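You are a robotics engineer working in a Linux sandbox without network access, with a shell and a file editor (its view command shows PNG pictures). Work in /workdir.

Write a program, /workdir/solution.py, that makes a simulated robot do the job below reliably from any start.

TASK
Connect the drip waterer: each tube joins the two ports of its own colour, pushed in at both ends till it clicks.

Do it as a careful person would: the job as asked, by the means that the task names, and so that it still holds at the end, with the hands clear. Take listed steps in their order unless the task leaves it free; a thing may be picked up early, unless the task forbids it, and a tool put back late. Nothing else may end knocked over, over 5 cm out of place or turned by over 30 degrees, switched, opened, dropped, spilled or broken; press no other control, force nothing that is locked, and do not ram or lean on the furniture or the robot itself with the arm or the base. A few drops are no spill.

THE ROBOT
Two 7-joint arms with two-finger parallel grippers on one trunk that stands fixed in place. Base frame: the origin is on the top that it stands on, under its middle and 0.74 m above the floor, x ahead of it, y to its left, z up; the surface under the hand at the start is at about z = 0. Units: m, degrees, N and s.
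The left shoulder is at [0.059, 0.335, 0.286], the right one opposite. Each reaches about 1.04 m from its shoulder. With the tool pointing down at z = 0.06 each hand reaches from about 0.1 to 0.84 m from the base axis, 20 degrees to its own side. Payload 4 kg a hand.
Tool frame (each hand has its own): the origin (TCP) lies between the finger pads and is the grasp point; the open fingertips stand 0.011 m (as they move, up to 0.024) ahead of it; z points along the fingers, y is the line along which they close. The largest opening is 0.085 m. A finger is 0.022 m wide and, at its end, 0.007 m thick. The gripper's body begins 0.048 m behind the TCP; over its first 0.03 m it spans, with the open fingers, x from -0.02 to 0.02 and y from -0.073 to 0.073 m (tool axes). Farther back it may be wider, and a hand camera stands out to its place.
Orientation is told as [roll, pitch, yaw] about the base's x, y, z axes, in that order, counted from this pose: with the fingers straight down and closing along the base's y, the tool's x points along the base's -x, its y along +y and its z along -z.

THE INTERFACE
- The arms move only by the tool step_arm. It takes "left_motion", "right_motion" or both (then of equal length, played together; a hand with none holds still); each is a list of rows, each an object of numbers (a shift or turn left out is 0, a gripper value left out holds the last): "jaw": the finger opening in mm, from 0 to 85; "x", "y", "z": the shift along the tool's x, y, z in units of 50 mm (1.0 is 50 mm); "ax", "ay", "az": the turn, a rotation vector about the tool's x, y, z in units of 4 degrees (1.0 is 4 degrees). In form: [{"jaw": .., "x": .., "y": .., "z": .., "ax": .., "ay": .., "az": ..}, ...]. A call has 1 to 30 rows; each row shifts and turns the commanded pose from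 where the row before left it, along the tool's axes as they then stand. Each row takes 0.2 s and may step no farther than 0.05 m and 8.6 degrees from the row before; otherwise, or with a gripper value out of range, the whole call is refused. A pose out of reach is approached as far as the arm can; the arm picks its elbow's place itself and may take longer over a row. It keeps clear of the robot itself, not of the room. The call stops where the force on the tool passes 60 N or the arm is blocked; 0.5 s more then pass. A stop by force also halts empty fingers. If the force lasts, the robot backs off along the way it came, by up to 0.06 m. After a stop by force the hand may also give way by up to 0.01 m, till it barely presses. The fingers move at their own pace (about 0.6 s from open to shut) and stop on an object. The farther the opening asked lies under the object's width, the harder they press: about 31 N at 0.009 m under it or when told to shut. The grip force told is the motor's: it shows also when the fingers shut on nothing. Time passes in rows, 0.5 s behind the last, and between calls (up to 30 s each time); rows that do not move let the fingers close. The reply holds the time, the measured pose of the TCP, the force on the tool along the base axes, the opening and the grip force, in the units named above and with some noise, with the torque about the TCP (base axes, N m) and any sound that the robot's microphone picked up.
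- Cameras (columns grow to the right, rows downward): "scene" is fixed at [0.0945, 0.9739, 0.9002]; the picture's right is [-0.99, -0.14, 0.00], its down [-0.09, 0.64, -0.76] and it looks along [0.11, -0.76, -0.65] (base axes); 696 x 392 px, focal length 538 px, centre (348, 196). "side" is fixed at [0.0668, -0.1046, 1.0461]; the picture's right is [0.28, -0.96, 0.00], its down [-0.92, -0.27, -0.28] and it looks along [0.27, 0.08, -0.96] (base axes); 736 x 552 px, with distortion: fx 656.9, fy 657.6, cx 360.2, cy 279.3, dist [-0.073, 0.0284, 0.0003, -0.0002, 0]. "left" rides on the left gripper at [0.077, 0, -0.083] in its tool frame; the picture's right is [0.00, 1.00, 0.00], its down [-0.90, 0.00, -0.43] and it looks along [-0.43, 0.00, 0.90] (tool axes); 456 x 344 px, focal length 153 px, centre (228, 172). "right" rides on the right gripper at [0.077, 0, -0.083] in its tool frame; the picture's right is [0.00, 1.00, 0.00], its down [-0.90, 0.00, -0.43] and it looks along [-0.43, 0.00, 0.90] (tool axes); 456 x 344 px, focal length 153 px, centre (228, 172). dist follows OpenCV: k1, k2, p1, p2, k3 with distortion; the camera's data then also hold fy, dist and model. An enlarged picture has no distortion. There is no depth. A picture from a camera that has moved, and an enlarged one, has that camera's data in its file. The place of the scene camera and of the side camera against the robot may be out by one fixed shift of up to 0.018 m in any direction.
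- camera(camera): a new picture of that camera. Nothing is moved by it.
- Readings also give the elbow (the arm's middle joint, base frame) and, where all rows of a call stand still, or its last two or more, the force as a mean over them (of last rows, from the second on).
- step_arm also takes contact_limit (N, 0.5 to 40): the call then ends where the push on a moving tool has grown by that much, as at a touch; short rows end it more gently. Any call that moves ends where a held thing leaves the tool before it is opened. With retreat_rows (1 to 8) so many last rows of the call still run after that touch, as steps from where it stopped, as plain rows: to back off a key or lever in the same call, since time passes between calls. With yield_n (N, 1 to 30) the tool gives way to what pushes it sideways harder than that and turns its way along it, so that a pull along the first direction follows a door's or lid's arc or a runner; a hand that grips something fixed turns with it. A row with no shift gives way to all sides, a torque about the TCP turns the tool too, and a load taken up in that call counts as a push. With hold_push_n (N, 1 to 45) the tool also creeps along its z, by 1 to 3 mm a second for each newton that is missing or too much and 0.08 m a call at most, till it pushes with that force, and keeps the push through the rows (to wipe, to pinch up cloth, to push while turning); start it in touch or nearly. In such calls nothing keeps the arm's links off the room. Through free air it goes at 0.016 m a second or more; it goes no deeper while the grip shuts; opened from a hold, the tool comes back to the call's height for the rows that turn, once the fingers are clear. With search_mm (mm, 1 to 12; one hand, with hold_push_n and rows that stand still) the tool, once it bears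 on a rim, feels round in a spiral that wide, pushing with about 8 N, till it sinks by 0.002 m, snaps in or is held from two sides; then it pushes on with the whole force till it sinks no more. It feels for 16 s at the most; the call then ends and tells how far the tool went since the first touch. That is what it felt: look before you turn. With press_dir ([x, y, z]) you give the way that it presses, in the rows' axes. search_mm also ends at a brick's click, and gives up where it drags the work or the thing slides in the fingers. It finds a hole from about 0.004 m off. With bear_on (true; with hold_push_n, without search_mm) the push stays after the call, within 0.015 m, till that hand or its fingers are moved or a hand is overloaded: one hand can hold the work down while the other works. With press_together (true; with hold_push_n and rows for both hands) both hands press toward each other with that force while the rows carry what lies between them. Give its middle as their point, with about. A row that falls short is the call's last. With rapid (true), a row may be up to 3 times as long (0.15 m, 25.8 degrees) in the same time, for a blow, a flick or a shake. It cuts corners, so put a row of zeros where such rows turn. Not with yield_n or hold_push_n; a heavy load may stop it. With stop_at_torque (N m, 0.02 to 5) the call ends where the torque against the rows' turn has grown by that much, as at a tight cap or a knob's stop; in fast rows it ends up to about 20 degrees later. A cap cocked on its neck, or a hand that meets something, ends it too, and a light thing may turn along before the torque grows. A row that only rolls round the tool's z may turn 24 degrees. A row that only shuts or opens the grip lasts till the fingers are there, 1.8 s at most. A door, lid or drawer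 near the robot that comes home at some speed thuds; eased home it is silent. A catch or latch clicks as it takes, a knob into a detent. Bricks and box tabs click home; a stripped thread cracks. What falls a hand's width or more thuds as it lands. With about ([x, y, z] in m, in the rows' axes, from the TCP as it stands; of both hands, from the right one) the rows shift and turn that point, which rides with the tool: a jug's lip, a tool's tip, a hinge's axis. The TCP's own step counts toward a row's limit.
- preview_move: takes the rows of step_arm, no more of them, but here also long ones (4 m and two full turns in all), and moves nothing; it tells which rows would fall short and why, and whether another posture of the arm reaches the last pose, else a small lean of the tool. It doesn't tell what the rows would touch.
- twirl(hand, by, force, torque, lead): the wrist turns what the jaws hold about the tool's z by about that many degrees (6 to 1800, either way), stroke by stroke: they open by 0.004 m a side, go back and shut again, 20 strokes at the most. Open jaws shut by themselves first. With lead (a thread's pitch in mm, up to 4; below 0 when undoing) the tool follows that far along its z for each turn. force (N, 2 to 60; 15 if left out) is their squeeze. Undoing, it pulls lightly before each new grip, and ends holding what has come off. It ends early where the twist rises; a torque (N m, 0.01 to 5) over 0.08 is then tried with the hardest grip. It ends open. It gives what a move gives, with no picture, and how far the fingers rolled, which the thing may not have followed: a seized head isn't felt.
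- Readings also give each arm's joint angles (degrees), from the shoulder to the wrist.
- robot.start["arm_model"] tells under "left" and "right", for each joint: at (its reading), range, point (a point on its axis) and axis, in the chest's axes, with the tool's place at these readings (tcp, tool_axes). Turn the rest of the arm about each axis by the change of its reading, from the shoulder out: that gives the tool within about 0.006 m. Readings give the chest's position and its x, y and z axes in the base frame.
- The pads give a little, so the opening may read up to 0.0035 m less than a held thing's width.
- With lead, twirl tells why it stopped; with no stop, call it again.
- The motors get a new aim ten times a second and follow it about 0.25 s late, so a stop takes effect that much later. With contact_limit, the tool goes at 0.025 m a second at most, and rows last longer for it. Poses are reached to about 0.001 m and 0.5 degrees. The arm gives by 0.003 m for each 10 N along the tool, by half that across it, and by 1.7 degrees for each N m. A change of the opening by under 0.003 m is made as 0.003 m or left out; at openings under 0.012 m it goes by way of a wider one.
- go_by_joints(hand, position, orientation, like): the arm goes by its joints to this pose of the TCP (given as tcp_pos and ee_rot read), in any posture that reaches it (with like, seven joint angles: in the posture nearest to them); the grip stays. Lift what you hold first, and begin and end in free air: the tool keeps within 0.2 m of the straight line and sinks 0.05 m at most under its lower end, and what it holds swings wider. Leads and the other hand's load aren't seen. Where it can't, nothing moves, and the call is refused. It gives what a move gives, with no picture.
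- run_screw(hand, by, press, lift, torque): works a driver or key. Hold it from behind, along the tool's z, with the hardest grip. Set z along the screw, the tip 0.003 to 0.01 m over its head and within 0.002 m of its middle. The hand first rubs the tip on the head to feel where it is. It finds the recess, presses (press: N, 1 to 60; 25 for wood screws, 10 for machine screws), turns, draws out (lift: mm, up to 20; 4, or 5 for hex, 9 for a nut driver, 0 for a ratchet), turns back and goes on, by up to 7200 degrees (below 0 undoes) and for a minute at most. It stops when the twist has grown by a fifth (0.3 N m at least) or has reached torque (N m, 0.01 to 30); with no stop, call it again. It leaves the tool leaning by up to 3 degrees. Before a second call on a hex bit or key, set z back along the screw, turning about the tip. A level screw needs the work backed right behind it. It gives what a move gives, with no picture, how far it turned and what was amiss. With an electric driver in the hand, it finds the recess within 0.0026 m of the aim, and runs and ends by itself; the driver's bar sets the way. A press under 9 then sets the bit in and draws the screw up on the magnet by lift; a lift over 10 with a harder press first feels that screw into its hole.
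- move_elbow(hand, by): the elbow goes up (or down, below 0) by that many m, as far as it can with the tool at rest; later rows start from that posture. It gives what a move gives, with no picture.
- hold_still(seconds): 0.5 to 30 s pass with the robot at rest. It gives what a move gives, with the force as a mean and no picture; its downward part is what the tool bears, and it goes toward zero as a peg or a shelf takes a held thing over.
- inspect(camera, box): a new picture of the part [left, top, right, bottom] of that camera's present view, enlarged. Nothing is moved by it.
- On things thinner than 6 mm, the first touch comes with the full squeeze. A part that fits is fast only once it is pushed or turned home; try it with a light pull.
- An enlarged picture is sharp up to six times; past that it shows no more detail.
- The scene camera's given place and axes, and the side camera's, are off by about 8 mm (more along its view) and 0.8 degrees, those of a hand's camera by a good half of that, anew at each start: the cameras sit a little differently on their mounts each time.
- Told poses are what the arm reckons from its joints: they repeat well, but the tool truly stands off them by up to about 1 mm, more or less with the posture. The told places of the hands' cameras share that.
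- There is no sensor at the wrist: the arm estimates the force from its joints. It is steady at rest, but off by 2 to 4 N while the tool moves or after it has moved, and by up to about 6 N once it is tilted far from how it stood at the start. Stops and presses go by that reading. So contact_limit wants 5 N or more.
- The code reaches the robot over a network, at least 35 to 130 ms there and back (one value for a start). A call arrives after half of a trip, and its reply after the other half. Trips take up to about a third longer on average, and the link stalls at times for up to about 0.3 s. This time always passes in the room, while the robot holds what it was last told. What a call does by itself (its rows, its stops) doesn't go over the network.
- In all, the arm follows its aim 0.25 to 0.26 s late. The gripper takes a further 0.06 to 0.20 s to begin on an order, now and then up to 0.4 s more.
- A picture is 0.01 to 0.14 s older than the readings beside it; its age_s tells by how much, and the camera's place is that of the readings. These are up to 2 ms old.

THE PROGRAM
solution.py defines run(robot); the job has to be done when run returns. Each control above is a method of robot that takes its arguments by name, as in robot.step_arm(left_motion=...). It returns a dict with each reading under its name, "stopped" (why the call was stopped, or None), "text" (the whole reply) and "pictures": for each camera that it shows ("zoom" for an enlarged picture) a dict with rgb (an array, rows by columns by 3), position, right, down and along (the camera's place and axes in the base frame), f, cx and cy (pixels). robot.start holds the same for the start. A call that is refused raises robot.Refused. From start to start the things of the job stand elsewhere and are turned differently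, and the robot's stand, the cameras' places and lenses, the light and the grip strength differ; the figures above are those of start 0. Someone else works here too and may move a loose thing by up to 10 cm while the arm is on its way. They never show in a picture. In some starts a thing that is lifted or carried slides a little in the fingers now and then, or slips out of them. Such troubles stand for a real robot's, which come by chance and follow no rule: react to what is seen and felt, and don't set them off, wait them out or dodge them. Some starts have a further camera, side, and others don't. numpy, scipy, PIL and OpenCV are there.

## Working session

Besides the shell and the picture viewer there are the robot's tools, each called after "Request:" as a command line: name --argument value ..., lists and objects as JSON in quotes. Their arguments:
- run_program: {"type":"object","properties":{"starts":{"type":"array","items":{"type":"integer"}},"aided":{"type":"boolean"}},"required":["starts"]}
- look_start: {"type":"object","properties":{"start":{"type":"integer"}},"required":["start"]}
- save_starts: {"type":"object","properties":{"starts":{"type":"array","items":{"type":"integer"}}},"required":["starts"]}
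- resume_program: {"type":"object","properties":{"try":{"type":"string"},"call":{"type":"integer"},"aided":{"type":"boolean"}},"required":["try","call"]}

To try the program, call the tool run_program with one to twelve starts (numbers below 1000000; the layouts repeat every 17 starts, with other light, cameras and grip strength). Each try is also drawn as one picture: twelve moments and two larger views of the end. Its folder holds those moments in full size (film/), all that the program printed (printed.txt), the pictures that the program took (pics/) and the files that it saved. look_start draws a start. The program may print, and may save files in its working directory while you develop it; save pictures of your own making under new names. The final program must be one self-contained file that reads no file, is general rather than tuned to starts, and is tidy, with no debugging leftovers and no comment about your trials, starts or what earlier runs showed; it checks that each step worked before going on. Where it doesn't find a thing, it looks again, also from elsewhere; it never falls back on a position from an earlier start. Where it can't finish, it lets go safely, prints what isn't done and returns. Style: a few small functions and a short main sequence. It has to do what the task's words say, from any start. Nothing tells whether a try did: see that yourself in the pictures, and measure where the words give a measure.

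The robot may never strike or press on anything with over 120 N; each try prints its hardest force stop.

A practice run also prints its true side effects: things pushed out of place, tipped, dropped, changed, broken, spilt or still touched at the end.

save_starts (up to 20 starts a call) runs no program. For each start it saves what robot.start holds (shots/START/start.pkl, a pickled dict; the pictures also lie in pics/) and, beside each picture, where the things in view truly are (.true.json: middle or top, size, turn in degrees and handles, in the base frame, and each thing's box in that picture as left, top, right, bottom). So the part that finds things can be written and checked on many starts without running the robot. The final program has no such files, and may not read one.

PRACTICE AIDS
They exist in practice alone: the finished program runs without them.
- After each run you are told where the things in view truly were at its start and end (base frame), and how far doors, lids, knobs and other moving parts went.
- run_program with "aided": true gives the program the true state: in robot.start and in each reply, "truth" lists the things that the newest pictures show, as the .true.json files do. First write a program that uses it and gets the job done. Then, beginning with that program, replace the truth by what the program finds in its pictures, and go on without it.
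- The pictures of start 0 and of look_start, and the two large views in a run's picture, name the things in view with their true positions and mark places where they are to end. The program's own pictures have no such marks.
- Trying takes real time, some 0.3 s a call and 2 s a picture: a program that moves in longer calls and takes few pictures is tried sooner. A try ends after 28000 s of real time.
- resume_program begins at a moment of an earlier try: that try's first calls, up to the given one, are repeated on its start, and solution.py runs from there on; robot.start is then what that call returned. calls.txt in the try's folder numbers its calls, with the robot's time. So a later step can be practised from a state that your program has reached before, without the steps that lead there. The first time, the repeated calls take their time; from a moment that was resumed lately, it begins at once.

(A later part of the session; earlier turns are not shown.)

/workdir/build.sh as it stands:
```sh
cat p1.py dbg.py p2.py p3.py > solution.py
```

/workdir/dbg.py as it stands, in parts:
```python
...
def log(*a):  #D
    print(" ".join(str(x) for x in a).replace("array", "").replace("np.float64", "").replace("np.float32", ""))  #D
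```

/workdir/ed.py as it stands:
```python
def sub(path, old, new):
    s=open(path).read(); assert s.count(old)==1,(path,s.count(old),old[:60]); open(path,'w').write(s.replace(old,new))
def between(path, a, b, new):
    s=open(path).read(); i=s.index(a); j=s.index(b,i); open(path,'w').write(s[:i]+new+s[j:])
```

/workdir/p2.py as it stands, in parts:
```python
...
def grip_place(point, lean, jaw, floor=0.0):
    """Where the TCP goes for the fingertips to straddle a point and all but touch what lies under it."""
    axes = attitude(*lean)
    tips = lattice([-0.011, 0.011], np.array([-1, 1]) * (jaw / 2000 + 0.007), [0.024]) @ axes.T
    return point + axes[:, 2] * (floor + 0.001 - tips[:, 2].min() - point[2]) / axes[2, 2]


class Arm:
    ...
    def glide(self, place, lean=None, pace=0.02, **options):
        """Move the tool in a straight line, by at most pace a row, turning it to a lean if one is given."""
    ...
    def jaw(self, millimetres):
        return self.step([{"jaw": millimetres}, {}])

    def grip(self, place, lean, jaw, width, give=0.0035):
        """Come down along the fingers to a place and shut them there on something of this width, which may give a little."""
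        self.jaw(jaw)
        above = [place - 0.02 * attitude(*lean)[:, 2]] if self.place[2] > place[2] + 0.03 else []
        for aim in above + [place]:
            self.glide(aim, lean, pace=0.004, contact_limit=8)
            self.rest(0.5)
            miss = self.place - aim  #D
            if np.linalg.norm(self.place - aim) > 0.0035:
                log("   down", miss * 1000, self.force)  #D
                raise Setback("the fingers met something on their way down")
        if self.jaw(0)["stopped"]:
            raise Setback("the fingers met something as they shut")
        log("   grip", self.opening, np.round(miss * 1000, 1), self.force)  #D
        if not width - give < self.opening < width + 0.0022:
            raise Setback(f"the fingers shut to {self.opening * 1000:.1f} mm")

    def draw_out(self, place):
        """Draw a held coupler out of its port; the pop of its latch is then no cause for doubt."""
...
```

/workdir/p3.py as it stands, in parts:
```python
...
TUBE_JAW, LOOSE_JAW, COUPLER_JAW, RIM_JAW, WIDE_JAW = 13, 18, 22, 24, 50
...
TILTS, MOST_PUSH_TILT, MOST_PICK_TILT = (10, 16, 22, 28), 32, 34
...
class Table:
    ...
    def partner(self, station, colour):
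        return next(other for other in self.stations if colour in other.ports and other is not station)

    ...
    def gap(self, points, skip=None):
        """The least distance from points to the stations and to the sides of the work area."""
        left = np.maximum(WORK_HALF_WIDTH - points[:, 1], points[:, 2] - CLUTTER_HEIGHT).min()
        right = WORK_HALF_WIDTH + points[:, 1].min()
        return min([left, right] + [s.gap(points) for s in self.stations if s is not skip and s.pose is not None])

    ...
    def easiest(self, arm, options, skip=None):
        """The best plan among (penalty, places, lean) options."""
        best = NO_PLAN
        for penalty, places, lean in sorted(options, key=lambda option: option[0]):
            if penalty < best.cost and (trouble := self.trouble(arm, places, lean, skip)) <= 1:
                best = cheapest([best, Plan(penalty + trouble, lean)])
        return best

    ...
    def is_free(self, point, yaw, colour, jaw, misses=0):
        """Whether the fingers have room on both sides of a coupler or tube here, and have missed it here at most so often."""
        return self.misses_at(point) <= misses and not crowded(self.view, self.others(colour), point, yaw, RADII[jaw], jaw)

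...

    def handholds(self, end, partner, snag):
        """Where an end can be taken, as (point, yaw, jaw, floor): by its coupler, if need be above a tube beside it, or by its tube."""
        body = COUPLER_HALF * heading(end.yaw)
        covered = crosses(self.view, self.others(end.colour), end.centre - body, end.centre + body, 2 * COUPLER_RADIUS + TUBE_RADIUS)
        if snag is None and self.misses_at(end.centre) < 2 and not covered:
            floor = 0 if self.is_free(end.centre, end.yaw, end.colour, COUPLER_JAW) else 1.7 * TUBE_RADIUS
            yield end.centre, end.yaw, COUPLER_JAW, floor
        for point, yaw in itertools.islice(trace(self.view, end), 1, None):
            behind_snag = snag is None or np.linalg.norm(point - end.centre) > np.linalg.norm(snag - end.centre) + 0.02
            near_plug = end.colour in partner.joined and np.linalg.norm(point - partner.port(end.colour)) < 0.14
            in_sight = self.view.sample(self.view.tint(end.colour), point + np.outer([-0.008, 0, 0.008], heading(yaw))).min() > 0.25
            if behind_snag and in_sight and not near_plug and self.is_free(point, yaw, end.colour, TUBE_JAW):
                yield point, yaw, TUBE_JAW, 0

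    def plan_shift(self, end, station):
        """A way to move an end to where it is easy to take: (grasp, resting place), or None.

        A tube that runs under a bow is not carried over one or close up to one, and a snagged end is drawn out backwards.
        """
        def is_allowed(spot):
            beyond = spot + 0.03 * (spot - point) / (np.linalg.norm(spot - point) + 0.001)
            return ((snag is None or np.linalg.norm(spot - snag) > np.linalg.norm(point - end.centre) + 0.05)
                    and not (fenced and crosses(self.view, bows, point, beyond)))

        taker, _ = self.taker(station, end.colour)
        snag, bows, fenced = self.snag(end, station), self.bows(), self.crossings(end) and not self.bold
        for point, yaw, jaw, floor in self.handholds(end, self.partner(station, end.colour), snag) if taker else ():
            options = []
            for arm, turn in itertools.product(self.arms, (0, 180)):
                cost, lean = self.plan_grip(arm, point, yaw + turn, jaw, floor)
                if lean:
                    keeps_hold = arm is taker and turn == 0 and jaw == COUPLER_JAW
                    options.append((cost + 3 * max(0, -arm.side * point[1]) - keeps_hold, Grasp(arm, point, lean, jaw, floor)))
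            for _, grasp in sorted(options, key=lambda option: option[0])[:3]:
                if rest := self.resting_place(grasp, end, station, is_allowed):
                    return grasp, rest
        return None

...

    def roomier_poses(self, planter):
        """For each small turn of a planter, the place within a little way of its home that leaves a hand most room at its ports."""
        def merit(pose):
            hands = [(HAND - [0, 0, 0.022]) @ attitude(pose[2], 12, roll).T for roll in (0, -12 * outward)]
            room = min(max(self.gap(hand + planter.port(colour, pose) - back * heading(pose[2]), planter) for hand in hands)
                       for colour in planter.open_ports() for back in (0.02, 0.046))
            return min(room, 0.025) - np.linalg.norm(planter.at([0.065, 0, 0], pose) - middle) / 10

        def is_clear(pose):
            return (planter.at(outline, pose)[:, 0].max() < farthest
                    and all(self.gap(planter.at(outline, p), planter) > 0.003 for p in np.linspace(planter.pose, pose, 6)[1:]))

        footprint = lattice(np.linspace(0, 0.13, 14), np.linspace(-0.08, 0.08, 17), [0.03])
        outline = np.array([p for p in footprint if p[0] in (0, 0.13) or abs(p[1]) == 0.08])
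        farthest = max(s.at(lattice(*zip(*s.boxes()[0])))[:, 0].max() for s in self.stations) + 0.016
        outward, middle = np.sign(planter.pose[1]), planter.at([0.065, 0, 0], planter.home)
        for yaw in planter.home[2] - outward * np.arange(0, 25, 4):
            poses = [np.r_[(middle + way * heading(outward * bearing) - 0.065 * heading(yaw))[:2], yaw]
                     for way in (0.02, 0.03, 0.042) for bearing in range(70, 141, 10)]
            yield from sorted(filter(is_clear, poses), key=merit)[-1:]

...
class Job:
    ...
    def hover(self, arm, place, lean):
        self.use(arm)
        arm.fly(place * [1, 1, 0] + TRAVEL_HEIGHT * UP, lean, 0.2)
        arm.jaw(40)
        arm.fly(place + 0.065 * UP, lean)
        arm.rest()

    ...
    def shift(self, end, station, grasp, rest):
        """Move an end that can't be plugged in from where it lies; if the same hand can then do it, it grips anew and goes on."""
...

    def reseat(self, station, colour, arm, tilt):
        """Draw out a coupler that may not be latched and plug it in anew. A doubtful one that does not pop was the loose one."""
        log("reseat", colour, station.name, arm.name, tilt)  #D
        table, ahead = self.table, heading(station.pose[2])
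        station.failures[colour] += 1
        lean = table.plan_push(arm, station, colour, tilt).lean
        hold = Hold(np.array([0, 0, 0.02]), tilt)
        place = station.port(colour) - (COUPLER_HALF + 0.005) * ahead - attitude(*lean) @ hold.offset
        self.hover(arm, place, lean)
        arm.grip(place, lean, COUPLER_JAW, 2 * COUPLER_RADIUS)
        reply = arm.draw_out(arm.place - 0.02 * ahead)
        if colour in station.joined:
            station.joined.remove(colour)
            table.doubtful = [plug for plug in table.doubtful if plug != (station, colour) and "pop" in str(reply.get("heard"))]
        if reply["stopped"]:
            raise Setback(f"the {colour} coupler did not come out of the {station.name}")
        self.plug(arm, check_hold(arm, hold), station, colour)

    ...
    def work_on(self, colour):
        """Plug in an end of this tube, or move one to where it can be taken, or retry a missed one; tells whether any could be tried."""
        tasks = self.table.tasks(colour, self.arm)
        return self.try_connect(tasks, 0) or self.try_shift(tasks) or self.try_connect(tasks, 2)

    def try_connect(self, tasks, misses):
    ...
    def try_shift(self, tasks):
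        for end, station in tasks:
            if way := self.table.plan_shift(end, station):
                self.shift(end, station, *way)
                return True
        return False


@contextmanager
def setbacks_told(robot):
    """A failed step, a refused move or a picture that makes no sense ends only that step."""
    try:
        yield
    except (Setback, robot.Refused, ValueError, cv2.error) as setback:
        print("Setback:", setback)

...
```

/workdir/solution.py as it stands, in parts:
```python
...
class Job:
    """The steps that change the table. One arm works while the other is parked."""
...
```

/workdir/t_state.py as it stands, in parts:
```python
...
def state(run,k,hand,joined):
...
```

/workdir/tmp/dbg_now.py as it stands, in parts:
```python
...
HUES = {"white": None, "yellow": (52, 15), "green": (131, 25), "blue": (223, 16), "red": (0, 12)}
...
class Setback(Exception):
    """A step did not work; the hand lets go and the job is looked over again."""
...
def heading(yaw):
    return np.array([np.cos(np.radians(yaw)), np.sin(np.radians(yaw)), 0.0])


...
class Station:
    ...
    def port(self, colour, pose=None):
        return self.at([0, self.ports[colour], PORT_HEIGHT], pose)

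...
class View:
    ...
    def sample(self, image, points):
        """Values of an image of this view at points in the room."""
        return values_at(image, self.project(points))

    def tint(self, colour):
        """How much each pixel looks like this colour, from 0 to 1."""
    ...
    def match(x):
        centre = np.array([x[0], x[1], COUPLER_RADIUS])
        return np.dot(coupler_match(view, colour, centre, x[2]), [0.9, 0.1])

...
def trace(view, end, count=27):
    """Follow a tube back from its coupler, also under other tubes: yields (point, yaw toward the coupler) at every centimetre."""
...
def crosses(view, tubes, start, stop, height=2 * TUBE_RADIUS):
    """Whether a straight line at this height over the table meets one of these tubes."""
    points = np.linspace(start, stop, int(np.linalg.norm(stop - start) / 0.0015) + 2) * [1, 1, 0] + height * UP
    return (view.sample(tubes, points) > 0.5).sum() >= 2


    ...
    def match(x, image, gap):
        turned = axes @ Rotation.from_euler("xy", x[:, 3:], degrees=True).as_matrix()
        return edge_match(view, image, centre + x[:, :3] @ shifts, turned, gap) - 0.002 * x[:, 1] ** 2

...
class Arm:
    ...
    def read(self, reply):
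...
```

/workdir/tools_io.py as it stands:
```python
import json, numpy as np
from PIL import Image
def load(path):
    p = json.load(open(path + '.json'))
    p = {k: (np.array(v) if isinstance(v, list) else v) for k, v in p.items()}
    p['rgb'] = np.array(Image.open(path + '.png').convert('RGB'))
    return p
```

```bash
cd /workdir; sed -n 1,70p runs/065_start366/printed.txt | cut -c1-200; sed -n 95,215p runs/064_start366/calls.txt | awk '{printf "%s:%s:%s ", $1,$2,substr($4,1,2)}'
```

```text
   mount [-0.0035  0.0022  0.0024  0.0016  0.0067  0.0052  0.4787 -0.0547  0.1993] 25 0.00022505291159431818
   canister at [0.4855 0.1378 5.7015] was None 
   left planter at [ 0.49    0.3039 23.0258] was None 
   right planter at [ 0.488  -0.2776 -9.782 ] was None 
   order ['w', 'y', 'g', 'b', 'r'] {'gy': 1, 'bw': 2}
connect white [0.4267 0.309 ] to canister left [82. 28.  0.] 
   close [ 1.66   -1.0066] -1.4 0.98
   grip 0.0148 [-0.5 -0.5  0.4] [-3.4 -0.7  0.5]
   hold [-0.5 -1.4 -0.1 -0.6  0.5] 0.86
   route 3 0.02
   hold [-0.4 -0.5 -0.3 -0.2  0.1] 0.68
   socket [-0. -1.  0.] 0.88 1.0
   in [-6.3 -0.3 -0.7] [-5.9 -2.   3.2] 
   full [ 0.3 -0.2  0. ] [-12.6  -2.5   1. ]  
   pushed [ 0.  -0.2 -0.4] [-5.3 -1.2  3. ] snap
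   pulled 0.1 1.6
   order ['w', 'y', 'g', 'b', 'r'] {'gy': 1}
connect white [ 0.3457 -0.0572] to pump right [-76.  16.   0.] 
   mount [ 0.0023 -0.0043 -0.0013 -0.007  -0.0066 -0.0009  0.4804 -0.0542  0.2173] 25 0.0003696477153145883
   close [0.502  0.5896] 2.2 0.98
   grip 0.0148 [-0.2  0.1  0.1] [-0.7  0.2 -0.4]
   hold [-0.2 -0.4  0.8 -0.  -0.1] 0.8
   hold [ 0.3  0.5 -0.4  0.5  0.3] 0.72
   socket [ 0.    0.   -0.25] 0.98 1.0
   in [-7.6 -0.4 -0.9] [-4.9  0.1 -0.3] 
   full [ 0.7 -0.5 -0.6] [-11.2  -1.   -1.7]  
   pushed [ 0.5 -0.5 -0.9] [-6.9 -0.2  0.7] snap
   pulled 0.2 1.6
   order ['y', 'g', 'b', 'r'] {'gy': 1}
   no plan for yellow [ 0.4789 -0.4236] -82 right planter right  None
   no plan for yellow [ 0.4355 -0.1199] 99 pump left  None
   no plan for yellow [ 0.4789 -0.4236] -82 right planter left  None
   no plan for yellow [ 0.4355 -0.1199] 99 pump right  None
   rest at [ 0.4  -0.12] 99
shift yellow [ 0.4355 -0.1199] 99 left [ 0.4355 -0.1199] [ 99.  10. -15.] 22 0
   close [-2.1161  0.8491] -0.8 0.97
   grip 0.0151 [ 0.6 -0.2  0.2] [-0.8 -0.7  2.3]
     > stopped in row 4 (left hand): the force on the tool changed by as much as was as None [ 0.401  -0.1237  0.0317] [-2.2 -1.8  2.7] 245.6
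connect yellow [ 0.4  -0.12] to pump left [99. 10.  0.] regrip
   caged 2.5 0.4 0 0.81
   grip 0.0148 [-0.  -0.7  0.5] [-1.9 -0.9  1.1]
   hold [-0.1 -0.1 -0.5 -1.4 -0. ] 0.88
   hold [-0.7 -0.2  0.  -0.9  0.4] 0.86
   socket [-0.   -0.75 -1.25] 0.98 1.0
   in [-7.5 -0.2 -0.8] [-6.  -1.4  0.3] 
   full [ 1.  -0.3 -0.4] [-11.3   1.5   1.4]  
   pushed [ 0.8 -0.3 -0.6] [-6.6 -0.3  1.3] snap
   pulled 0.2 -0.4
   order ['y', 'g', 'b', 'r'] {}
connect yellow [ 0.4378 -0.3613] to right planter right [-47.  22.   0.] 
   close [-1.5516  1.4916] -4.7 0.96
   grip 0.0151 [0.3 0.  0.7] [-0.9  1.   0. ]
   hold [-0.6 -0.7  0.5  2.7 -0.2] 0.79
   hold [ 0.5 -0.2 -0.2  3.3  0.3] 0.84
   socket [-0.   -0.25  0.25] 0.9 1.0
   in [-7.4 -0.6 -0.3] [-6.8  0.   0.4] 
   full [ 0.6 -0.6  0.3] [-14.8   1.1  -3.8]  
   pushed [ 0.3 -0.5  0. ] [-8.1  0.1  0.2] snap
   pulled 0.2 0.1
   order ['g', 'b', 'r'] {}
connect green [ 0.3678 -0.3916] to right planter right [-79.  22.   0.] 
   close [-3.0642  0.5199] -0.3 0.93
   grip 0.0148 [0.1 0.2 0.1] [0.  1.1 0. ]
   hold [-0.3 -0.8  0.4 -1.   0.7] 0.73
   hold [ 0.8  1.  -0.1  0.2 -0.5] 0.78
   socket [ 0.   -0.25  0.  ] 0.82 1.0
   in [-6.9 -0.4 -0.8] [-5.6  0.9  2.1] 
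   full [ 1.  -0.8 -0.1] [-11.2   3.9  -1.9]  
   pushed [ 0.7 -0.7 -0.5] [-5.   2.3  1.8] snap
   pulled 0.2 4.2
95:127.2:in 96:131.0:go 97:132.4:ho 98:132.4:in 99:135.2:go 100:136.5:ho 101:136.6:in 102:141.9:go 103:143.3:ho 104:143.3:in 105:146.1:go 106:148.8:go 107:153.1:go 108:155.5:go 109:156.9:st 110:158.7:go 111:159.9:ho 112:159.9:in 113:161.2:st 114:164.2:st 115:165.2:ho 116:166.8:st 117:167.8:ho 118:169.0:st 119:169.0:in 120:173.7:st 121:176.0:go 122:178.1:go 123:180.7:st 124:181.8:ho 125:181.9:in 126:182.8:in 127:183.6:st 128:184.7:ho 129:185.4:st 130:187.6:st 131:189.9:st 132:190.7:st 133:191.4:st 134:193.0:st 135:193.7:st 136:194.9:st 137:196.7:go 138:198.1:go 139:199.7:go 140:200.9:ho 141:200.9:in 142:201.0:in 143:201.1:in 144:201.1:in 145:201.2:in 146:201.2:in 147:211.3:go 148:213.0:go 149:215.2:go 150:217.8:go 151:220.3:go 152:222.6:go 153:224.7:go 154:226.1:st 155:227.6:go 156:228.7:ho 157:228.8:in 158:230.1:st 159:233.1:st 160:234.1:ho 161:235.9:st 162:236.9:ho 163:238.3:st 164:240.1:st 165:240.8:st 166:242.0:st 167:243.5:go 168:246.7:go 169:250.1:go 170:251.3:ho 171:251.3:in 172:251.4:in 173:251.4:in 174:251.5:in 175:251.5:in 176:251.6:in 177:264.8:go 178:267.2:go 179:269.5:go 180:270.6:st 181:272.2:go 182:273.4:ho 183:273.5:in 184:275.0:st 185:278.0:st 186:279.0:ho 187:280.8:st 188:281.8:ho 189:283.0:st 190:283.0:in 191:285.8:st 192:289.4:st 193:291.7:go 194:293.9:go 195:296.3:go 196:298.9:st 197:300.1:ho 198:300.2:in 199:301.1:in 200:302.3:st 201:303.3:ho 202:304.1:st 203:306.2:st 204:308.6:st 205:309.3:st 206:310.1:st 207:311.8:st 208:312.7:st 209:313.9:st 210:315.2:go 211:316.6:go 212:318.1:go 213:319.2:ho 214:319.3:in 215:319.3:in 
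```

```bash
cd /workdir; cat > t_roll.py <<'E'
import re,glob,collections
C=collections.defaultdict(collections.Counter)
for f in sorted(glob.glob('runs/0[456]*_start*/printed.txt')):
    L=open(f).read().split('\n')
    for i,l in enumerate(L):
        m=re.match(r'shift \w+ \[.*?\] -?\d+ \w+ \[.*?\] \[(.*?)\] (\d+) (\S+)',l)
        if m:
            lean=[float(v) for v in m[1].split()]
            out='ok'
            for k in L[i+1:i+12]:
                if k.startswith('Setback'): out=re.sub(r'[\d.]+','N',k[9:]); break
                if k.startswith(('connect','   order','shift')): break
            C[(abs(lean[2]),m[2],m[3]!='0')][out]+=1
for k in sorted(C): print(k,dict(C[k]))
E
python t_roll.py; grep -l "weak survey" runs/0[56]*_start*/printed.txt | wc -l;  ls -d runs/0[56]*_start* | wc -l
```

```text
(0.0, '13', False) {'ok': 48, 'the fingers met something on their way down': 2, 'the right arm found no way: it found no way there; nothing moved': 1, 'the fingers shut to N mm': 1, 'the tube does not lie as it seemed to': 2}
(0.0, '22', False) {'ok': 5}
(0.0, '22', True) {'ok': 84, 'the fingers met something on their way down': 19, 'the fingers shut to N mm': 1, 'the fingers met something as they shut': 1}
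(8.0, '22', False) {'ok': 1}
(15.0, '22', False) {'ok': 39, 'the tube is caught or has slipped out': 3, 'the left arm was stopped: stopped (left hand): the held thing left the tool; the commanded pose is now the measured one': 1, 'the right arm found no way: it found no way there; nothing moved': 1}
9
100
```

```bash
cd /workdir; cat > t_skip.py <<'E'
# how often was the first tube of the order passed over?
import re,glob
n=0
for f in sorted(glob.glob('runs/05[89]*_start*/printed.txt')+glob.glob('runs/06[0-5]*_start*/printed.txt')):
    L=open(f).read().split('\n'); last=None
    for l in L:
        m=re.match(r'   no plan for (\w+) (\[.*?\]) (\S+) (.*)',l)
        if l.startswith('   order'): last=[]
        if m and last is not None: last.append(m.groups())
        m=re.match(r'(shift|connect) (\w+)',l)
        if m and last:
            sk={(g[0],g[1],g[2],'crowded' in g[3]) for g in last if g[0]!=m[2]}
            if sk: print(f.split('/')[1],m[1],m[2],sorted(sk))
            last=None
E
python t_skip.py | cut -c1-230
```

```text
059_start291 shift green [('yellow', '[ 0.6436 -0.4329]', '-42', False)]
059_start291 shift green [('yellow', '[ 0.6387 -0.4289]', '-36', False)]
059_start291 shift green [('yellow', '[ 0.6387 -0.4288]', '-37', False)]
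059_start291 connect green [('yellow', '[ 0.6424 -0.4328]', '-42', False)]
059_start291 connect red [('yellow', '[ 0.6419 -0.4328]', '-42', False)]
059_start291 connect red [('yellow', '[ 0.6386 -0.4285]', '-37', False)]
059_start308 shift green [('yellow', '[ 0.6662 -0.4436]', '-38', False)]
059_start308 connect green [('yellow', '[ 0.6661 -0.4442]', '-43', False)]
059_start308 connect red [('yellow', '[ 0.6674 -0.4436]', '-38', False)]
059_start308 connect red [('yellow', '[ 0.6673 -0.4437]', '-38', False)]
063_start341 connect blue [('yellow', '[ 0.291  -0.0656]', '72', False)]
063_start341 shift blue [('yellow', '[0.3268 0.0048]', '81', True)]
063_start341 shift blue [('yellow', '[0.3284 0.0086]', '82', True)]
063_start346 connect green [('yellow', '[ 0.4515 -0.2856]', '-85', False), ('yellow', '[0.4238 0.0213]', '94', True)]
063_start346 connect red [('yellow', '[ 0.4503 -0.284 ]', '-85', False), ('yellow', '[0.4218 0.0211]', '93', True)]
063_start350 shift white [('yellow', '[ 0.4079 -0.3848]', '-75', False)]
063_start350 connect white [('yellow', '[ 0.4079 -0.3852]', '-76', False)]
063_start350 shift white [('yellow', '[ 0.4079 -0.3853]', '-75', False)]
063_start350 shift white [('yellow', '[ 0.4083 -0.3858]', '-75', False)]
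063_start350 shift white [('yellow', '[ 0.408  -0.3856]', '-73', False)]
063_start350 shift white [('yellow', '[ 0.4078 -0.3846]', '-74', False)]
063_start350 connect red [('yellow', '[ 0.4083 -0.3848]', '-75', False)]
063_start350 shift red [('yellow', '[ 0.4078 -0.3861]', '-75', False)]
063_start350 connect red [('yellow', '[ 0.408  -0.3852]', '-75', False)]
063_start354 connect red [('white', '[0.4136 0.4055]', '99', True), ('white', '[0.4528 0.1216]', '-86', False)]
063_start354 connect green [('white', '[0.4154 0.4067]', '98', True), ('white', '[0.4546 0.1225]', '-85', False)]
```

```bash
cd /workdir; cat > e1_tmp.py <<'E'
from ed import *
sub('p2.py','''    def grip(self, place, lean, jaw, width, give=0.0035):
        """Come down along the fingers to a place and shut them there on something of this width, which may give a little."""
        self.jaw(jaw)
''','''    def descend(self, place, lean, jaw):
        """Come down along the fingers to a place, with this opening."""
        self.jaw(jaw)
''')
sub('p2.py','''                raise Setback("the fingers met something on their way down")
        if self.jaw(0)''','''                raise Setback("the fingers met something on their way down")
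        self.miss = miss  #D

    def grip(self, place, lean, jaw, width, give=0.0035):
        """Come down to a place and shut the fingers there on something of this width, which may give a little."""
        self.descend(place, lean, jaw)
        miss = self.miss  #D
        if self.jaw(0)''')
sub('p3.py','''    def handholds(self, end, partner, snag):
''','''    def is_slack(self, point, colour):
        """Whether a tube shows at this point and is far enough from its own plug to be moved there."""
        plugs = [station.port(colour) for station in self.stations if colour in station.joined]
        return self.view.sample(self.view.tint(colour), point).min() > 0.25 and all(np.linalg.norm(point - plug) > 0.14 for plug in plugs)

    def handholds(self, end, snag):
''')
sub('p3.py','''            near_plug = end.colour in partner.joined and np.linalg.norm(point - partner.port(end.colour)) < 0.14
            in_sight = self.view.sample(self.view.tint(end.colour), point + np.outer([-0.008, 0, 0.008], heading(yaw))).min() > 0.25
            if behind_snag and in_sight and not near_plug and self.is_free(point, yaw, end.colour, TUBE_JAW):
''','''            if behind_snag and self.is_slack(point, yaw, end.colour) and self.is_free(point, yaw, end.colour, TUBE_JAW):
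''')
sub('p3.py','''    def is_slack(self, point, colour):
        """Whether a tube shows at this point and is far enough from its own plug to be moved there."""
        plugs = [station.port(colour) for station in self.stations if colour in station.joined]
        return self.view.sample(self.view.tint(colour), point).min() > 0.25 and all(np.linalg.norm(point - plug) > 0.14 for plug in plugs)
''','''    def is_slack(self, point, yaw, colour):
        """Whether a tube is in plain sight at this point, and far enough from its own plug to be moved there."""
        in_sight = self.view.sample(self.view.tint(colour), point + np.outer([-0.008, 0, 0.008], heading(yaw))).min() > 0.25
        return in_sight and all(np.linalg.norm(point - s.port(colour)) > 0.14 for s in self.stations if colour in s.joined)
''')
sub('p3.py','self.handholds(end, self.partner(station, end.colour), snag) if taker','self.handholds(end, snag) if taker')
sub('p3.py','''    def roomier_poses(self, planter):
''','''    def plan_rake(self, end):
        """How shut fingers can draw a tube away from the stations where no hand fits round it: (arm, places, lean), or None."""
        others, bows = self.others(end.colour), self.bows()
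        for point, yaw in trace(self.view, end):
            arm, across = self.arms[int(point[1] < 0)], yaw % 180 - 90
            if abs(across) < 45 and self.gap(point[None]) < 0.08 and self.is_slack(point, yaw, end.colour):
                lanes = point + np.outer([-0.012, 0, 0.012], heading(yaw))
                start, stop = np.outer([0.02, -0.045], heading(across))
                if not any(crosses(self.view, others, lane, lane + 1.7 * start) or crosses(self.view, bows, lane, lane + 1.6 * stop)
                           for lane in lanes):
                    ways = {(across, tilt, 0): [grip_place(point + way, (across, tilt, 0), 0) for way in (start, stop)] for tilt in TILTS}
                    if lean := self.easiest(arm, [(lean[1] / 60, places, lean) for lean, places in ways.items()]).lean:
                        return arm, ways[lean], lean
        return None

    def roomier_poses(self, planter):
''')
sub('p3.py','''    def reseat(self, station''','''    def rake(self, arm, places, lean):
        """Set the shut fingers down beyond a tube and draw it into the open."""
        log("rake", arm.name, places, np.round(lean))  #D
        self.hover(arm, places[0], lean)
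        arm.descend(places[0], lean, 0)
        if arm.glide(places[1], pace=0.005, contact_limit=8)["stopped"]:
            raise Setback("the tube did not come along")

    def reseat(self, station''')
sub('p3.py','''        """Plug in an end of this tube, or move one to where it can be taken, or retry a missed one; tells whether any could be tried."""
        tasks = self.table.tasks(colour, self.arm)
        return self.try_connect(tasks, 0) or self.try_shift(tasks) or self.try_connect(tasks, 2)
''','''        """Plug in an end of this tube, move one, retry a missed one or rake the tube out; tells whether any could be tried."""
        tasks = self.table.tasks(colour, self.arm)
        return self.try_connect(tasks, 0) or self.try_shift(tasks) or self.try_connect(tasks, 2) or self.try_rake(tasks)
''')
sub('p3.py','''                self.shift(end, station, *way)
                return True
        return False
''','''                self.shift(end, station, *way)
                return True
        return False

    def try_rake(self, tasks):
        for end, station in tasks:
            if station.failures[end.colour] < 5 and (way := self.table.plan_rake(end)):
                station.failures[end.colour] += 1
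                self.rake(*way)
                return True
        return False
''')
E
python e1_tmp.py; sh build.sh; cat tmp/stress_order.py; cat dbg.py
cat > t_rake.py <<'E'
from t_state import *
for run,k,hand,joined in [('065_start366',3,1,'pw,cw')]:
    T=state('runs/'+run,k,hand,joined)
    for c in HUES:
        for e,st in T.tasks(c,T.arms[0]):
            w=T.plan_rake(e); print(c,e.centre[:2],round(e.yaw), w and (w[0].name,w[1],w[2]))
E
python t_rake.py
```

```text
_run = run
def run(robot):
    rng = np.random.default_rng(int(abs(robot.start["right_tcp_pos"][0]) * 1e4 + robot.start["pictures"]["left"]["rgb"].sum()) % 100000)
    fixed = [str(c) for c in rng.permutation(list(HUES))]
    print("STRESS", fixed)
    Table.hindrance = lambda self, a, b: int(fixed.index(a) > fixed.index(b))
    _run(robot)
np.set_printoptions(precision=4, suppress=True, linewidth=220)  #D
def log(*a):  #D
    print(" ".join(str(x) for x in a).replace("array", "").replace("np.float64", "").replace("np.float32", ""))  #D
yellow [ 0.4356 -0.1198] 99 ('right', [array([ 0.4552, -0.1419,  0.0265]), array([ 0.3911, -0.1523,  0.0265])], (np.float64(9.213267006397928), 10, 0))
yellow [ 0.4792 -0.4238] -83 ('right', [array([ 0.4651, -0.2001,  0.0271]), array([ 0.4015, -0.2137,  0.0271])], (np.float64(12.136630697339001), 16, 0))
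green [ 0.2972 -0.032 ] 103 None
green [ 0.3676 -0.3911] -78 None
blue [0.2911 0.3477] 87 None
blue [ 0.265  -0.1474] -93 None
red [0.2487 0.2309] 86 None
red [ 0.2077 -0.324 ] -95 None
```

```bash
cd /workdir; cat > tmp/stress_rake.py <<'E'
def _work_on(self, colour):
    tasks = self.table.tasks(colour, self.arm)
    fresh = [(e, s) for e, s in tasks if s.failures[colour] < 1]
    return self.try_rake(fresh[:1] if len(fresh) == len(tasks) else []) or self.try_connect(tasks, 0) or self.try_shift(tasks) or self.try_connect(tasks, 2) or self.try_rake(tasks)
Job.work_on = _work_on
E
sh build.sh; cat tmp/stress_rake.py >> solution.py; cat lg2.sh
```

```text
for d in runs/$1_*; do s=${d##*start}; echo "== $s ($((s%17))) $(grep -E '^connect' $d/printed.txt | awk '{printf "%s", substr($2,1,1)}') shifts $(grep -c '^shift' $d/printed.txt) unhooks $(grep -c '  unhook' $d/printed.txt) $(tail -1 $d/printed.txt | grep Not | cut -c1-150)"; grep -E "Setback|come out|reseat|pop|SOMEONE|NO unhook|thud" $d/printed.txt | cut -c1-95 | uniq -c | sed 's/^ *//'; done
```

Request:
run_program --starts '[366,363,359,368,364,354]'

```text
start 366: the program ran to its end; ended at 791 s after 546 calls; force stops 0; side effects: none; picture: runs/066_start366/film.png
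truly, at the start (base frame, m): red tube middle [0.226, -0.047, 0.003]; red coupler middle [0.248, 0.232, 0.007], turned -6.0 degrees; red coupler middle [0.205, -0.325, 0.007], turned -7.0 degrees; blue tube middle [0.277, 0.1, 0.003]; blue coupler middle [0.291, 0.349, 0.007], turned -5.0 degrees; blue coupler middle [0.263, -0.149, 0.007], turned -5.0 degrees; green tube middle [0.33, -0.212, 0.004]; green coupler middle [0.295, -0.03, 0.007], turned 9.0 degrees; green coupler middle [0.365, -0.393, 0.007], turned 9.0 degrees; yellow tube middle [0.454, -0.271, 0.004]; yellow coupler middle [0.433, -0.118, 0.007], turned 7.0 degrees; yellow coupler middle [0.476, -0.424, 0.007], turned 7.0 degrees; white tube middle [0.405, 0.166, 0.004]; white coupler middle [0.429, 0.309, 0.007], turned -10.0 degrees; white coupler middle [0.382, 0.024, 0.007], turned -11.0 degrees; water canister middle [0.602, 0.148, 0.083], turned -85.0 degrees
truly, at the end (base frame, m): red tube middle [0.359, 0.124, 0.014]; red coupler middle [0.467, 0.336, 0.036], turned -71.0 degrees; red coupler middle [0.469, -0.055, 0.036], turned 6.0 degrees; blue tube middle [0.373, 0.107, 0.014]; blue coupler middle [0.498, 0.262, 0.036], turned 118.0 degrees; blue coupler middle [0.469, -0.015, 0.035], turned -22.0 degrees; green tube middle [0.389, -0.206, 0.018]; green coupler middle [0.469, -0.095, 0.036], turned -177.0 degrees; green coupler middle [0.471, -0.316, 0.036], turned -97.0 degrees; yellow tube middle [0.398, -0.193, 0.022]; yellow coupler middle [0.469, -0.135, 0.036], turned 164.0 degrees; yellow coupler middle [0.485, -0.237, 0.036], turned -81.0 degrees; white tube middle [0.399, 0.074, 0.024]; white coupler middle [0.476, 0.136, 0.036], turned -98.0 degrees; white coupler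 middle [0.469, 0.025, 0.036], turned -17.0 degrees
                                                                                                                                                                                                                                                                                                                                                                                                                                                                                                                                                                                                                                                                                                                                                                                                                                                                                                                                                                                                                                                                                                                                                                                                                                                                                                                                                                                                                                                                                                                                                                                                                                                                                                                                                                                                                                                                                                                                                                                                                                                                                                                                                                                                                                                                                                                                                                                                                                            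                                                                                                             
Every tube has clicked home at both ends.

start 363: the program ran to its end; ended at 929 s after 652 calls; force stops 0; side effects: none; picture: runs/066_start363/film.png
truly, at the start (base frame, m): red tube middle [0.193, 0.015, 0.003]; red coupler middle [0.201, 0.294, 0.007], turned -4.0 degrees; red coupler middle [0.185, -0.264, 0.007], turned -4.0 degrees; blue tube middle [0.293, 0.112, 0.003]; blue coupler middle [0.328, 0.359, 0.007], turned -10.0 degrees; blue coupler middle [0.257, -0.135, 0.007], turned -10.0 degrees; green tube middle [0.332, -0.193, 0.004]; green coupler middle [0.338, -0.008, 0.007], turned -3.0 degrees; green coupler middle [0.326, -0.377, 0.007], turned -3.0 degrees; yellow tube middle [0.437, -0.133, 0.004]; yellow coupler middle [0.422, 0.021, 0.007], turned 4.0 degrees; yellow coupler middle [0.452, -0.286, 0.007], turned 4.0 degrees; white tube middle [0.405, 0.074, 0.004]; white coupler middle [0.41, 0.218, 0.007], turned -3.0 degrees; white coupler middle [0.399, -0.07, 0.007], turned -4.0 degrees; water canister middle [0.573, 0.144, 0.083], turned -94.0 degrees
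truly, at the end (base frame, m): red tube middle [0.373, 0.145, 0.017]; red coupler middle [0.482, 0.35, 0.036], turned -91.0 degrees; red coupler middle [0.469, -0.055, 0.036], turned 82.0 degrees; blue tube middle [0.367, 0.128, 0.013]; blue coupler middle [0.487, 0.27, 0.036], turned 101.0 degrees; blue coupler middle [0.469, -0.015, 0.036], turned 8.0 degrees; green tube middle [0.389, -0.214, 0.024]; green coupler middle [0.469, -0.095, 0.035], turned 169.0 degrees; green coupler middle [0.467, -0.324, 0.036], turned -86.0 degrees; yellow tube middle [0.39, -0.196, 0.02]; yellow coupler middle [0.469, -0.135, 0.035], turned 145.0 degrees; yellow coupler middle [0.467, -0.244, 0.036], turned -90.0 degrees; white tube middle [0.388, 0.082, 0.024]; white coupler middle [0.448, 0.152, 0.036], turned -96.0 degrees; white coupler middle [0.469, 0.025, 0.035], turned 10.0 degrees
                                                                                                                                                                                                                                                                                                                                                                                                                                                                                                                                                                                                                                                                                                                                                                                                                                                                                                                                                                                                                                                                                                                                                                                                                                                                                                                                                                                                                                                                                                                                                                   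                                                                                                                                                                                                                                                                                                                                                                                                                                                                                                                                                                                                                                                                                                                                                                                                                                                                                                                                                                                      
Every tube has clicked home at both ends.

start 359: the program ran to its end; ended at 883 s after 592 calls; force stops 0; side effects: none; picture: runs/066_start359/film.png
truly, at the start (base frame, m): red tube middle [0.286, 0.124, 0.003]; red coupler middle [0.341, 0.398, 0.007], turned -13.0 degrees; red coupler middle [0.231, -0.15, 0.007], turned -13.0 degrees; blue tube middle [0.414, -0.04, 0.003]; blue coupler middle [0.418, 0.209, 0.007], turned -3.0 degrees; blue coupler middle [0.409, -0.29, 0.007], turned -3.0 degrees; green tube middle [0.443, -0.046, 0.004]; green coupler middle [0.43, 0.138, 0.007], turned 3.0 degrees; green coupler middle [0.457, -0.23, 0.007], turned 3.0 degrees; yellow tube middle [0.378, -0.216, 0.004]; yellow coupler middle [0.375, -0.061, 0.007], turned 0.0 degrees; yellow coupler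 middle [0.382, -0.37, 0.007], turned 0.0 degrees; white tube middle [0.383, 0.171, 0.004]; white coupler middle [0.379, 0.315, 0.007], turned 0.0 degrees; white coupler middle [0.386, 0.027, 0.007], turned 0.0 degrees; water canister middle [0.607, 0.143, 0.083], turned -97.0 degrees
truly, at the end (base frame, m): red tube middle [0.364, 0.146, 0.017]; red coupler middle [0.461, 0.355, 0.036], turned 99.0 degrees; red coupler middle [0.469, -0.055, 0.035], turned 0.0 degrees; blue tube middle [0.358, 0.12, 0.013]; blue coupler middle [0.465, 0.275, 0.036], turned -90.0 degrees; blue coupler middle [0.469, -0.015, 0.036], turned -36.0 degrees; green tube middle [0.434, -0.215, 0.022]; green coupler middle [0.469, -0.095, 0.036], turned -166.0 degrees; green coupler middle [0.55, -0.308, 0.036], turned -85.0 degrees; yellow tube middle [0.437, -0.205, 0.022]; yellow coupler middle [0.469, -0.135, 0.036], turned 59.0 degrees; yellow coupler middle [0.548, -0.228, 0.036], turned -79.0 degrees; white tube middle [0.404, 0.091, 0.03]; white coupler middle [0.482, 0.158, 0.036], turned -92.0 degrees; white coupler middle [0.469, 0.025, 0.036], turned 0.0 degrees
                                                                                                                                                                                                                                                                                                                                                                                                                                                                                                                                                                                                                                                                                                                                                                                                                                                                                                                                                                                                                                                                                                                                                                                                                                                                     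                                                                                                                                                                                                                                                                                                                                                                                                                                                                                                                                                                                                                                                                                                                                                                                                                                                                                                                                                                                                                                                                                                                                                                                                                                                                                    
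Every tube has clicked home at both ends.

start 368: the program ran to its end; ended at 978 s after 640 calls; force stops 0; side effects: none; picture: runs/066_start368/film.png
truly, at the start (base frame, m): red tube middle [0.209, 0.078, 0.003]; red coupler middle [0.182, 0.356, 0.007], turned 4.0 degrees; red coupler middle [0.236, -0.2, 0.007], turned 3.0 degrees; blue tube middle [0.371, 0.011, 0.003]; blue coupler middle [0.327, 0.257, 0.007], turned 8.0 degrees; blue coupler middle [0.415, -0.234, 0.007], turned 8.0 degrees; green tube middle [0.43, -0.236, 0.004]; green coupler middle [0.409, -0.053, 0.007], turned 5.0 degrees; green coupler middle [0.451, -0.42, 0.007], turned 5.0 degrees; yellow tube middle [0.46, -0.077, 0.004]; yellow coupler middle [0.438, 0.076, 0.007], turned 7.0 degrees; yellow coupler middle [0.482, -0.23, 0.007], turned 7.0 degrees; white tube middle [0.364, 0.243, 0.004]; white coupler middle [0.353, 0.387, 0.007], turned 3.0 degrees; white coupler middle [0.374, 0.099, 0.007], turned 3.0 degrees; water canister middle [0.624, 0.156, 0.083], turned -87.0 degrees
truly, at the end (base frame, m): red tube middle [0.368, 0.147, 0.017]; red coupler middle [0.469, 0.353, 0.036], turned 103.0 degrees; red coupler middle [0.469, -0.055, 0.036], turned 28.0 degrees; blue tube middle [0.36, 0.131, 0.013]; blue coupler middle [0.469, 0.273, 0.036], turned -95.0 degrees; blue coupler middle [0.469, -0.015, 0.036], turned -128.0 degrees; green tube middle [0.404, -0.21, 0.019]; green coupler middle [0.469, -0.095, 0.036], turned 14.0 degrees; green coupler middle [0.502, -0.312, 0.036], turned -91.0 degrees; yellow tube middle [0.412, -0.19, 0.023]; yellow coupler middle [0.469, -0.135, 0.036], turned -83.0 degrees; yellow coupler middle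 [0.511, -0.232, 0.036], turned 83.0 degrees; white tube middle [0.411, 0.087, 0.024]; white coupler middle [0.498, 0.15, 0.036], turned 168.0 degrees; white coupler middle [0.469, 0.025, 0.035], turned 88.0 degrees
                                                                                                                                                                                                                                                                                                                                                                                                                                                                                                                                                                                                                                                                                                                                                                                                                                                                                                                                                                                                                                                                                                                                                                                                                                                                                                                                                                                                                                                                                                                                                                                                                                                                                                                                                                                                                                                                                                                                                                                                                                                                                                                                                                                                                                                                        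                                                                                                                                                                                                                                                                                 
Every tube has clicked home at both ends.

start 364: the program ran to its end; ended at 1043 s after 674 calls; force stops 0; side effects: none; picture: runs/066_start364/film.png
truly, at the start (base frame, m): red tube middle [0.19, 0.05, 0.003]; red coupler middle [0.142, 0.326, 0.007], turned 8.0 degrees; red coupler middle [0.238, -0.225, 0.007], turned 8.0 degrees; blue tube middle [0.366, 0.148, 0.003]; blue coupler middle [0.424, 0.391, 0.007], turned -15.0 degrees; blue coupler middle [0.308, -0.095, 0.007], turned -16.0 degrees; green tube middle [0.425, -0.081, 0.004]; green coupler middle [0.418, 0.103, 0.007], turned 1.0 degrees; green coupler middle [0.433, -0.265, 0.007], turned 1.0 degrees; yellow tube middle [0.387, -0.214, 0.004]; yellow coupler middle [0.386, -0.059, 0.007], turned -1.0 degrees; yellow coupler middle [0.388, -0.368, 0.007], turned -1.0 degrees; white tube middle [0.309, 0.151, 0.004]; white coupler middle [0.313, 0.296, 0.007], turned -3.0 degrees; white coupler middle [0.305, 0.007, 0.007], turned -3.0 degrees; water canister middle [0.57, 0.152, 0.083], turned -88.0 degrees
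truly, at the end (base frame, m): red tube middle [0.371, 0.141, 0.017]; red coupler middle [0.48, 0.35, 0.036], turned -80.0 degrees; red coupler middle [0.469, -0.055, 0.036], turned 13.0 degrees; blue tube middle [0.371, 0.126, 0.014]; blue coupler middle [0.496, 0.272, 0.035], turned 116.0 degrees; blue coupler middle [0.469, -0.015, 0.036], turned -10.0 degrees; green tube middle [0.42, -0.201, 0.018]; green coupler middle [0.469, -0.095, 0.036], turned 155.0 degrees; green coupler middle [0.537, -0.282, 0.036], turned -94.0 degrees; yellow tube middle [0.436, -0.19, 0.019]; yellow coupler middle [0.469, -0.135, 0.036], turned 174.0 degrees; yellow coupler middle [0.546, -0.203, 0.036], turned 74.0 degrees; white tube middle [0.385, 0.076, 0.025]; white coupler middle [0.445, 0.148, 0.036], turned -92.0 degrees; white coupler middle [0.469, 0.025, 0.036], turned -5.0 degrees
                                                                                                                                                                                                                                                                                                                                                                                                                                                                                                                                                                                                                                                                                                                                                                                                                                                                                                                                                                                                                                                                                                                                                                                                                                                                                                                                                                                                                                                                                                                                                                  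                                                                                                                                                                                                                                                                                                                                                                                                                                                                                                                                                                                                                                                                                                                                                                                                                                                                                                                                                                                       
Every tube has clicked home at both ends.

start 354: the program ran to its end; ended at 1016 s after 679 calls; force stops 0; side effects: none; picture: runs/066_start354/film.png
truly, at the start (base frame, m): red tube middle [0.233, -0.074, 0.003]; red coupler middle [0.228, 0.206, 0.007], turned -1.0 degrees; red coupler middle [0.239, -0.353, 0.007], turned -1.0 degrees; blue tube middle [0.358, 0.051, 0.005]; blue coupler middle [0.307, 0.295, 0.007], turned 4.0 degrees; blue coupler middle [0.435, -0.185, 0.008], turned 116.0 degrees; green tube middle [0.287, -0.077, 0.004]; green coupler middle [0.318, 0.104, 0.007], turned -11.0 degrees; green coupler middle [0.256, -0.259, 0.007], turned -11.0 degrees; yellow tube middle [0.371, -0.204, 0.004]; yellow coupler middle [0.423, -0.059, 0.007], turned -31.0 degrees; yellow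 coupler middle [0.32, -0.35, 0.007], turned -23.0 degrees; white tube middle [0.434, 0.264, 0.004]; white coupler middle [0.413, 0.407, 0.007], turned 7.0 degrees; white coupler middle [0.454, 0.121, 0.007], turned 7.0 degrees; water canister middle [0.596, 0.158, 0.083], turned -89.0 degrees
truly, at the end (base frame, m): red tube middle [0.367, 0.141, 0.016]; red coupler middle [0.474, 0.349, 0.036], turned -83.0 degrees; red coupler middle [0.469, -0.055, 0.036], turned -9.0 degrees; blue tube middle [0.367, 0.117, 0.014]; blue coupler middle [0.488, 0.27, 0.036], turned 112.0 degrees; blue coupler middle [0.469, -0.015, 0.036], turned 22.0 degrees; green tube middle [0.387, -0.212, 0.023]; green coupler middle [0.469, -0.095, 0.036], turned -176.0 degrees; green coupler middle [0.465, -0.32, 0.036], turned -83.0 degrees; yellow tube middle [0.388, -0.195, 0.019]; yellow coupler middle [0.469, -0.135, 0.036], turned -160.0 degrees; yellow coupler middle [0.464, -0.24, 0.036], turned -77.0 degrees; white tube middle [0.398, 0.086, 0.023]; white coupler middle [0.47, 0.156, 0.036], turned -93.0 degrees; white coupler middle [0.469, 0.025, 0.035], turned -75.0 degrees
                                                                                                                                                                                                                                                                                                                                                                                                                                                                                                                                                                                                                                                                                                                                                                                                                                                                                                                                                                                                                                                                                                                                                                                                                                                        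                                                                                                                                                                                                                                                                                                                                                                                                                                                                                                                                                                                                                                                                                                                                                                                                                                                                                                                                                                                                                                                                                                                                                                                                                                                                                                 
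Every tube has clicked home at both ends.
```

```bash
cd /workdir; sh lg2.sh 066; for d in runs/066_*; do echo == $d; grep -A3 "^rake" $d/printed.txt | grep -v "order" | cut -c1-150; done; python tools_run.py runs/066_start368 2 1 2 3 4 5 6
```

```text
== 354 (14) wwwbbyyggrr shifts 2 unhooks 0 
1 Setback: the white coupler did not click home
== 359 (2) wwbbyyggrr shifts 1 unhooks 2 
== 363 (6) yywwggbbrr shifts 2 unhooks 0 
1 Setback: the tube is caught or has slipped out
1 reseat yellow pump right 22
== 364 (7) yyggwwbbrr shifts 3 unhooks 2 
1 Setback: the right arm found no way: it found no way there; nothing moved
== 366 (9) wwyyggbbrr shifts 0 unhooks 0 
== 368 (11) yywwbbggrr shifts 4 unhooks 2 
== runs/066_start354
rake left [([0.4335, 0.3839, 0.0265]), ([0.3693, 0.3736, 0.0265])] [ 9. 10.  0.]
connect white [0.3487 0.3954] to canister left [108.  28.   0.] 
   close [-1.4404 -1.285 ] -0.3 0.96
--
rake right [([ 0.4377, -0.157 ,  0.0271]), ([ 0.379 , -0.185 ,  0.0271])] [26. 16.  0.]
connect blue [ 0.3779 -0.2221] to pump right [-71.  16.   0.] 
   close [-0.6242  0.3582] -0.1 0.95
== runs/066_start359
rake right [([ 0.417 , -0.1508,  0.0265]), ([ 0.3605, -0.1829,  0.0265])] [30. 10.  0.]
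connect yellow [ 0.2902 -0.1278] to pump left [120.  16.   0.] 
   close [-2.7888  1.097 ] 0.5 0.97
--
rake right [([ 0.4567, -0.0583,  0.0265]), ([ 0.3922, -0.0499,  0.0265])] [-7. 10.  0.]
connect green [ 0.4486 -0.2068] to right planter right [-63.  16.   8.] 
   close [-1.7813  0.3248] 0.7 0.93
== runs/066_start363
rake right [([ 0.4318, -0.002 ,  0.0274]), ([ 0.367 , -0.0076,  0.0274])] [ 5. 28.  0.]
   mount [-0.0013  0.0008 -0.002  -0.0019  0.004  -0.0072  0.4795 -0.0547 -0.0266] 25 0.00022861416909067197
connect yellow [ 0.4427 -0.2511] to right planter right [-68.  28.   8.] 
--
rake left [([0.3921, 0.0857, 0.0265]), ([0.3316, 0.1094, 0.0265])] [-21.  10.   0.]
connect white [0.3839 0.2268] to canister left [56. 28.  0.] 
   close [-1.3536 -1.5068] -4.0 0.92
== runs/066_start364
rake right [([ 0.4316, -0.1363,  0.0265]), ([ 0.3711, -0.1601,  0.0265])] [22. 10.  0.]
connect yellow [ 0.2463 -0.1409] to pump left [167.  16.   0.] 
   close [ 0.6713 -2.0106] -0.7 0.97
--
rake left [([0.4156, 0.0481, 0.0274]), ([0.3545, 0.0701, 0.0274])] [-20.  22.   0.]
   no plan for green [0.3591 0.1156] 71 pump left crowded None
   no plan for green [ 0.4024 -0.2402] -72 right planter right crowded None
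--
rake left [([0.4299, 0.3495, 0.0265]), ([0.3671, 0.3663, 0.0265])] [-15.  10.   0.]
connect blue [0.3639 0.403 ] to left planter left [74. 10.  0.] 
   close [-2.0398 -0.8538] 1.4 0.94
== runs/066_start366
rake left [([0.439 , 0.2823, 0.0265]), ([0.3747, 0.2919, 0.0265])] [-8. 10.  0.]
connect white [0.361  0.3292] to canister left [85. 28.  0.] 
   close [ 1.2043 -0.6353] -0.4 0.97
--
rake right [([ 0.4641, -0.2002,  0.0271]), ([ 0.4009, -0.2153,  0.0271])] [13. 16.  0.]
   no plan for yellow [ 0.4731 -0.4122] -65 right planter right  None
connect yellow [ 0.395  -0.1204] to pump left [84. 16.  0.] 
== runs/066_start368
rake left [([0.4551, 0.0523, 0.0271]), ([0.3906, 0.0441, 0.0271])] [ 7. 16.  0.]
   no plan for yellow [0.3674 0.087 ] 105 pump left crowded None
   no plan for yellow [ 0.4755 -0.2026] -71 right planter right  None
--
rake right [([ 0.4177, -0.0732,  0.0265]), ([ 0.3593, -0.0445,  0.0265])] [-26.  10.   0.]
connect green [ 0.3341 -0.0386] to pump left [94. 16.  0.] 
   close [-0.7794  0.9725] -2.3 0.94
```

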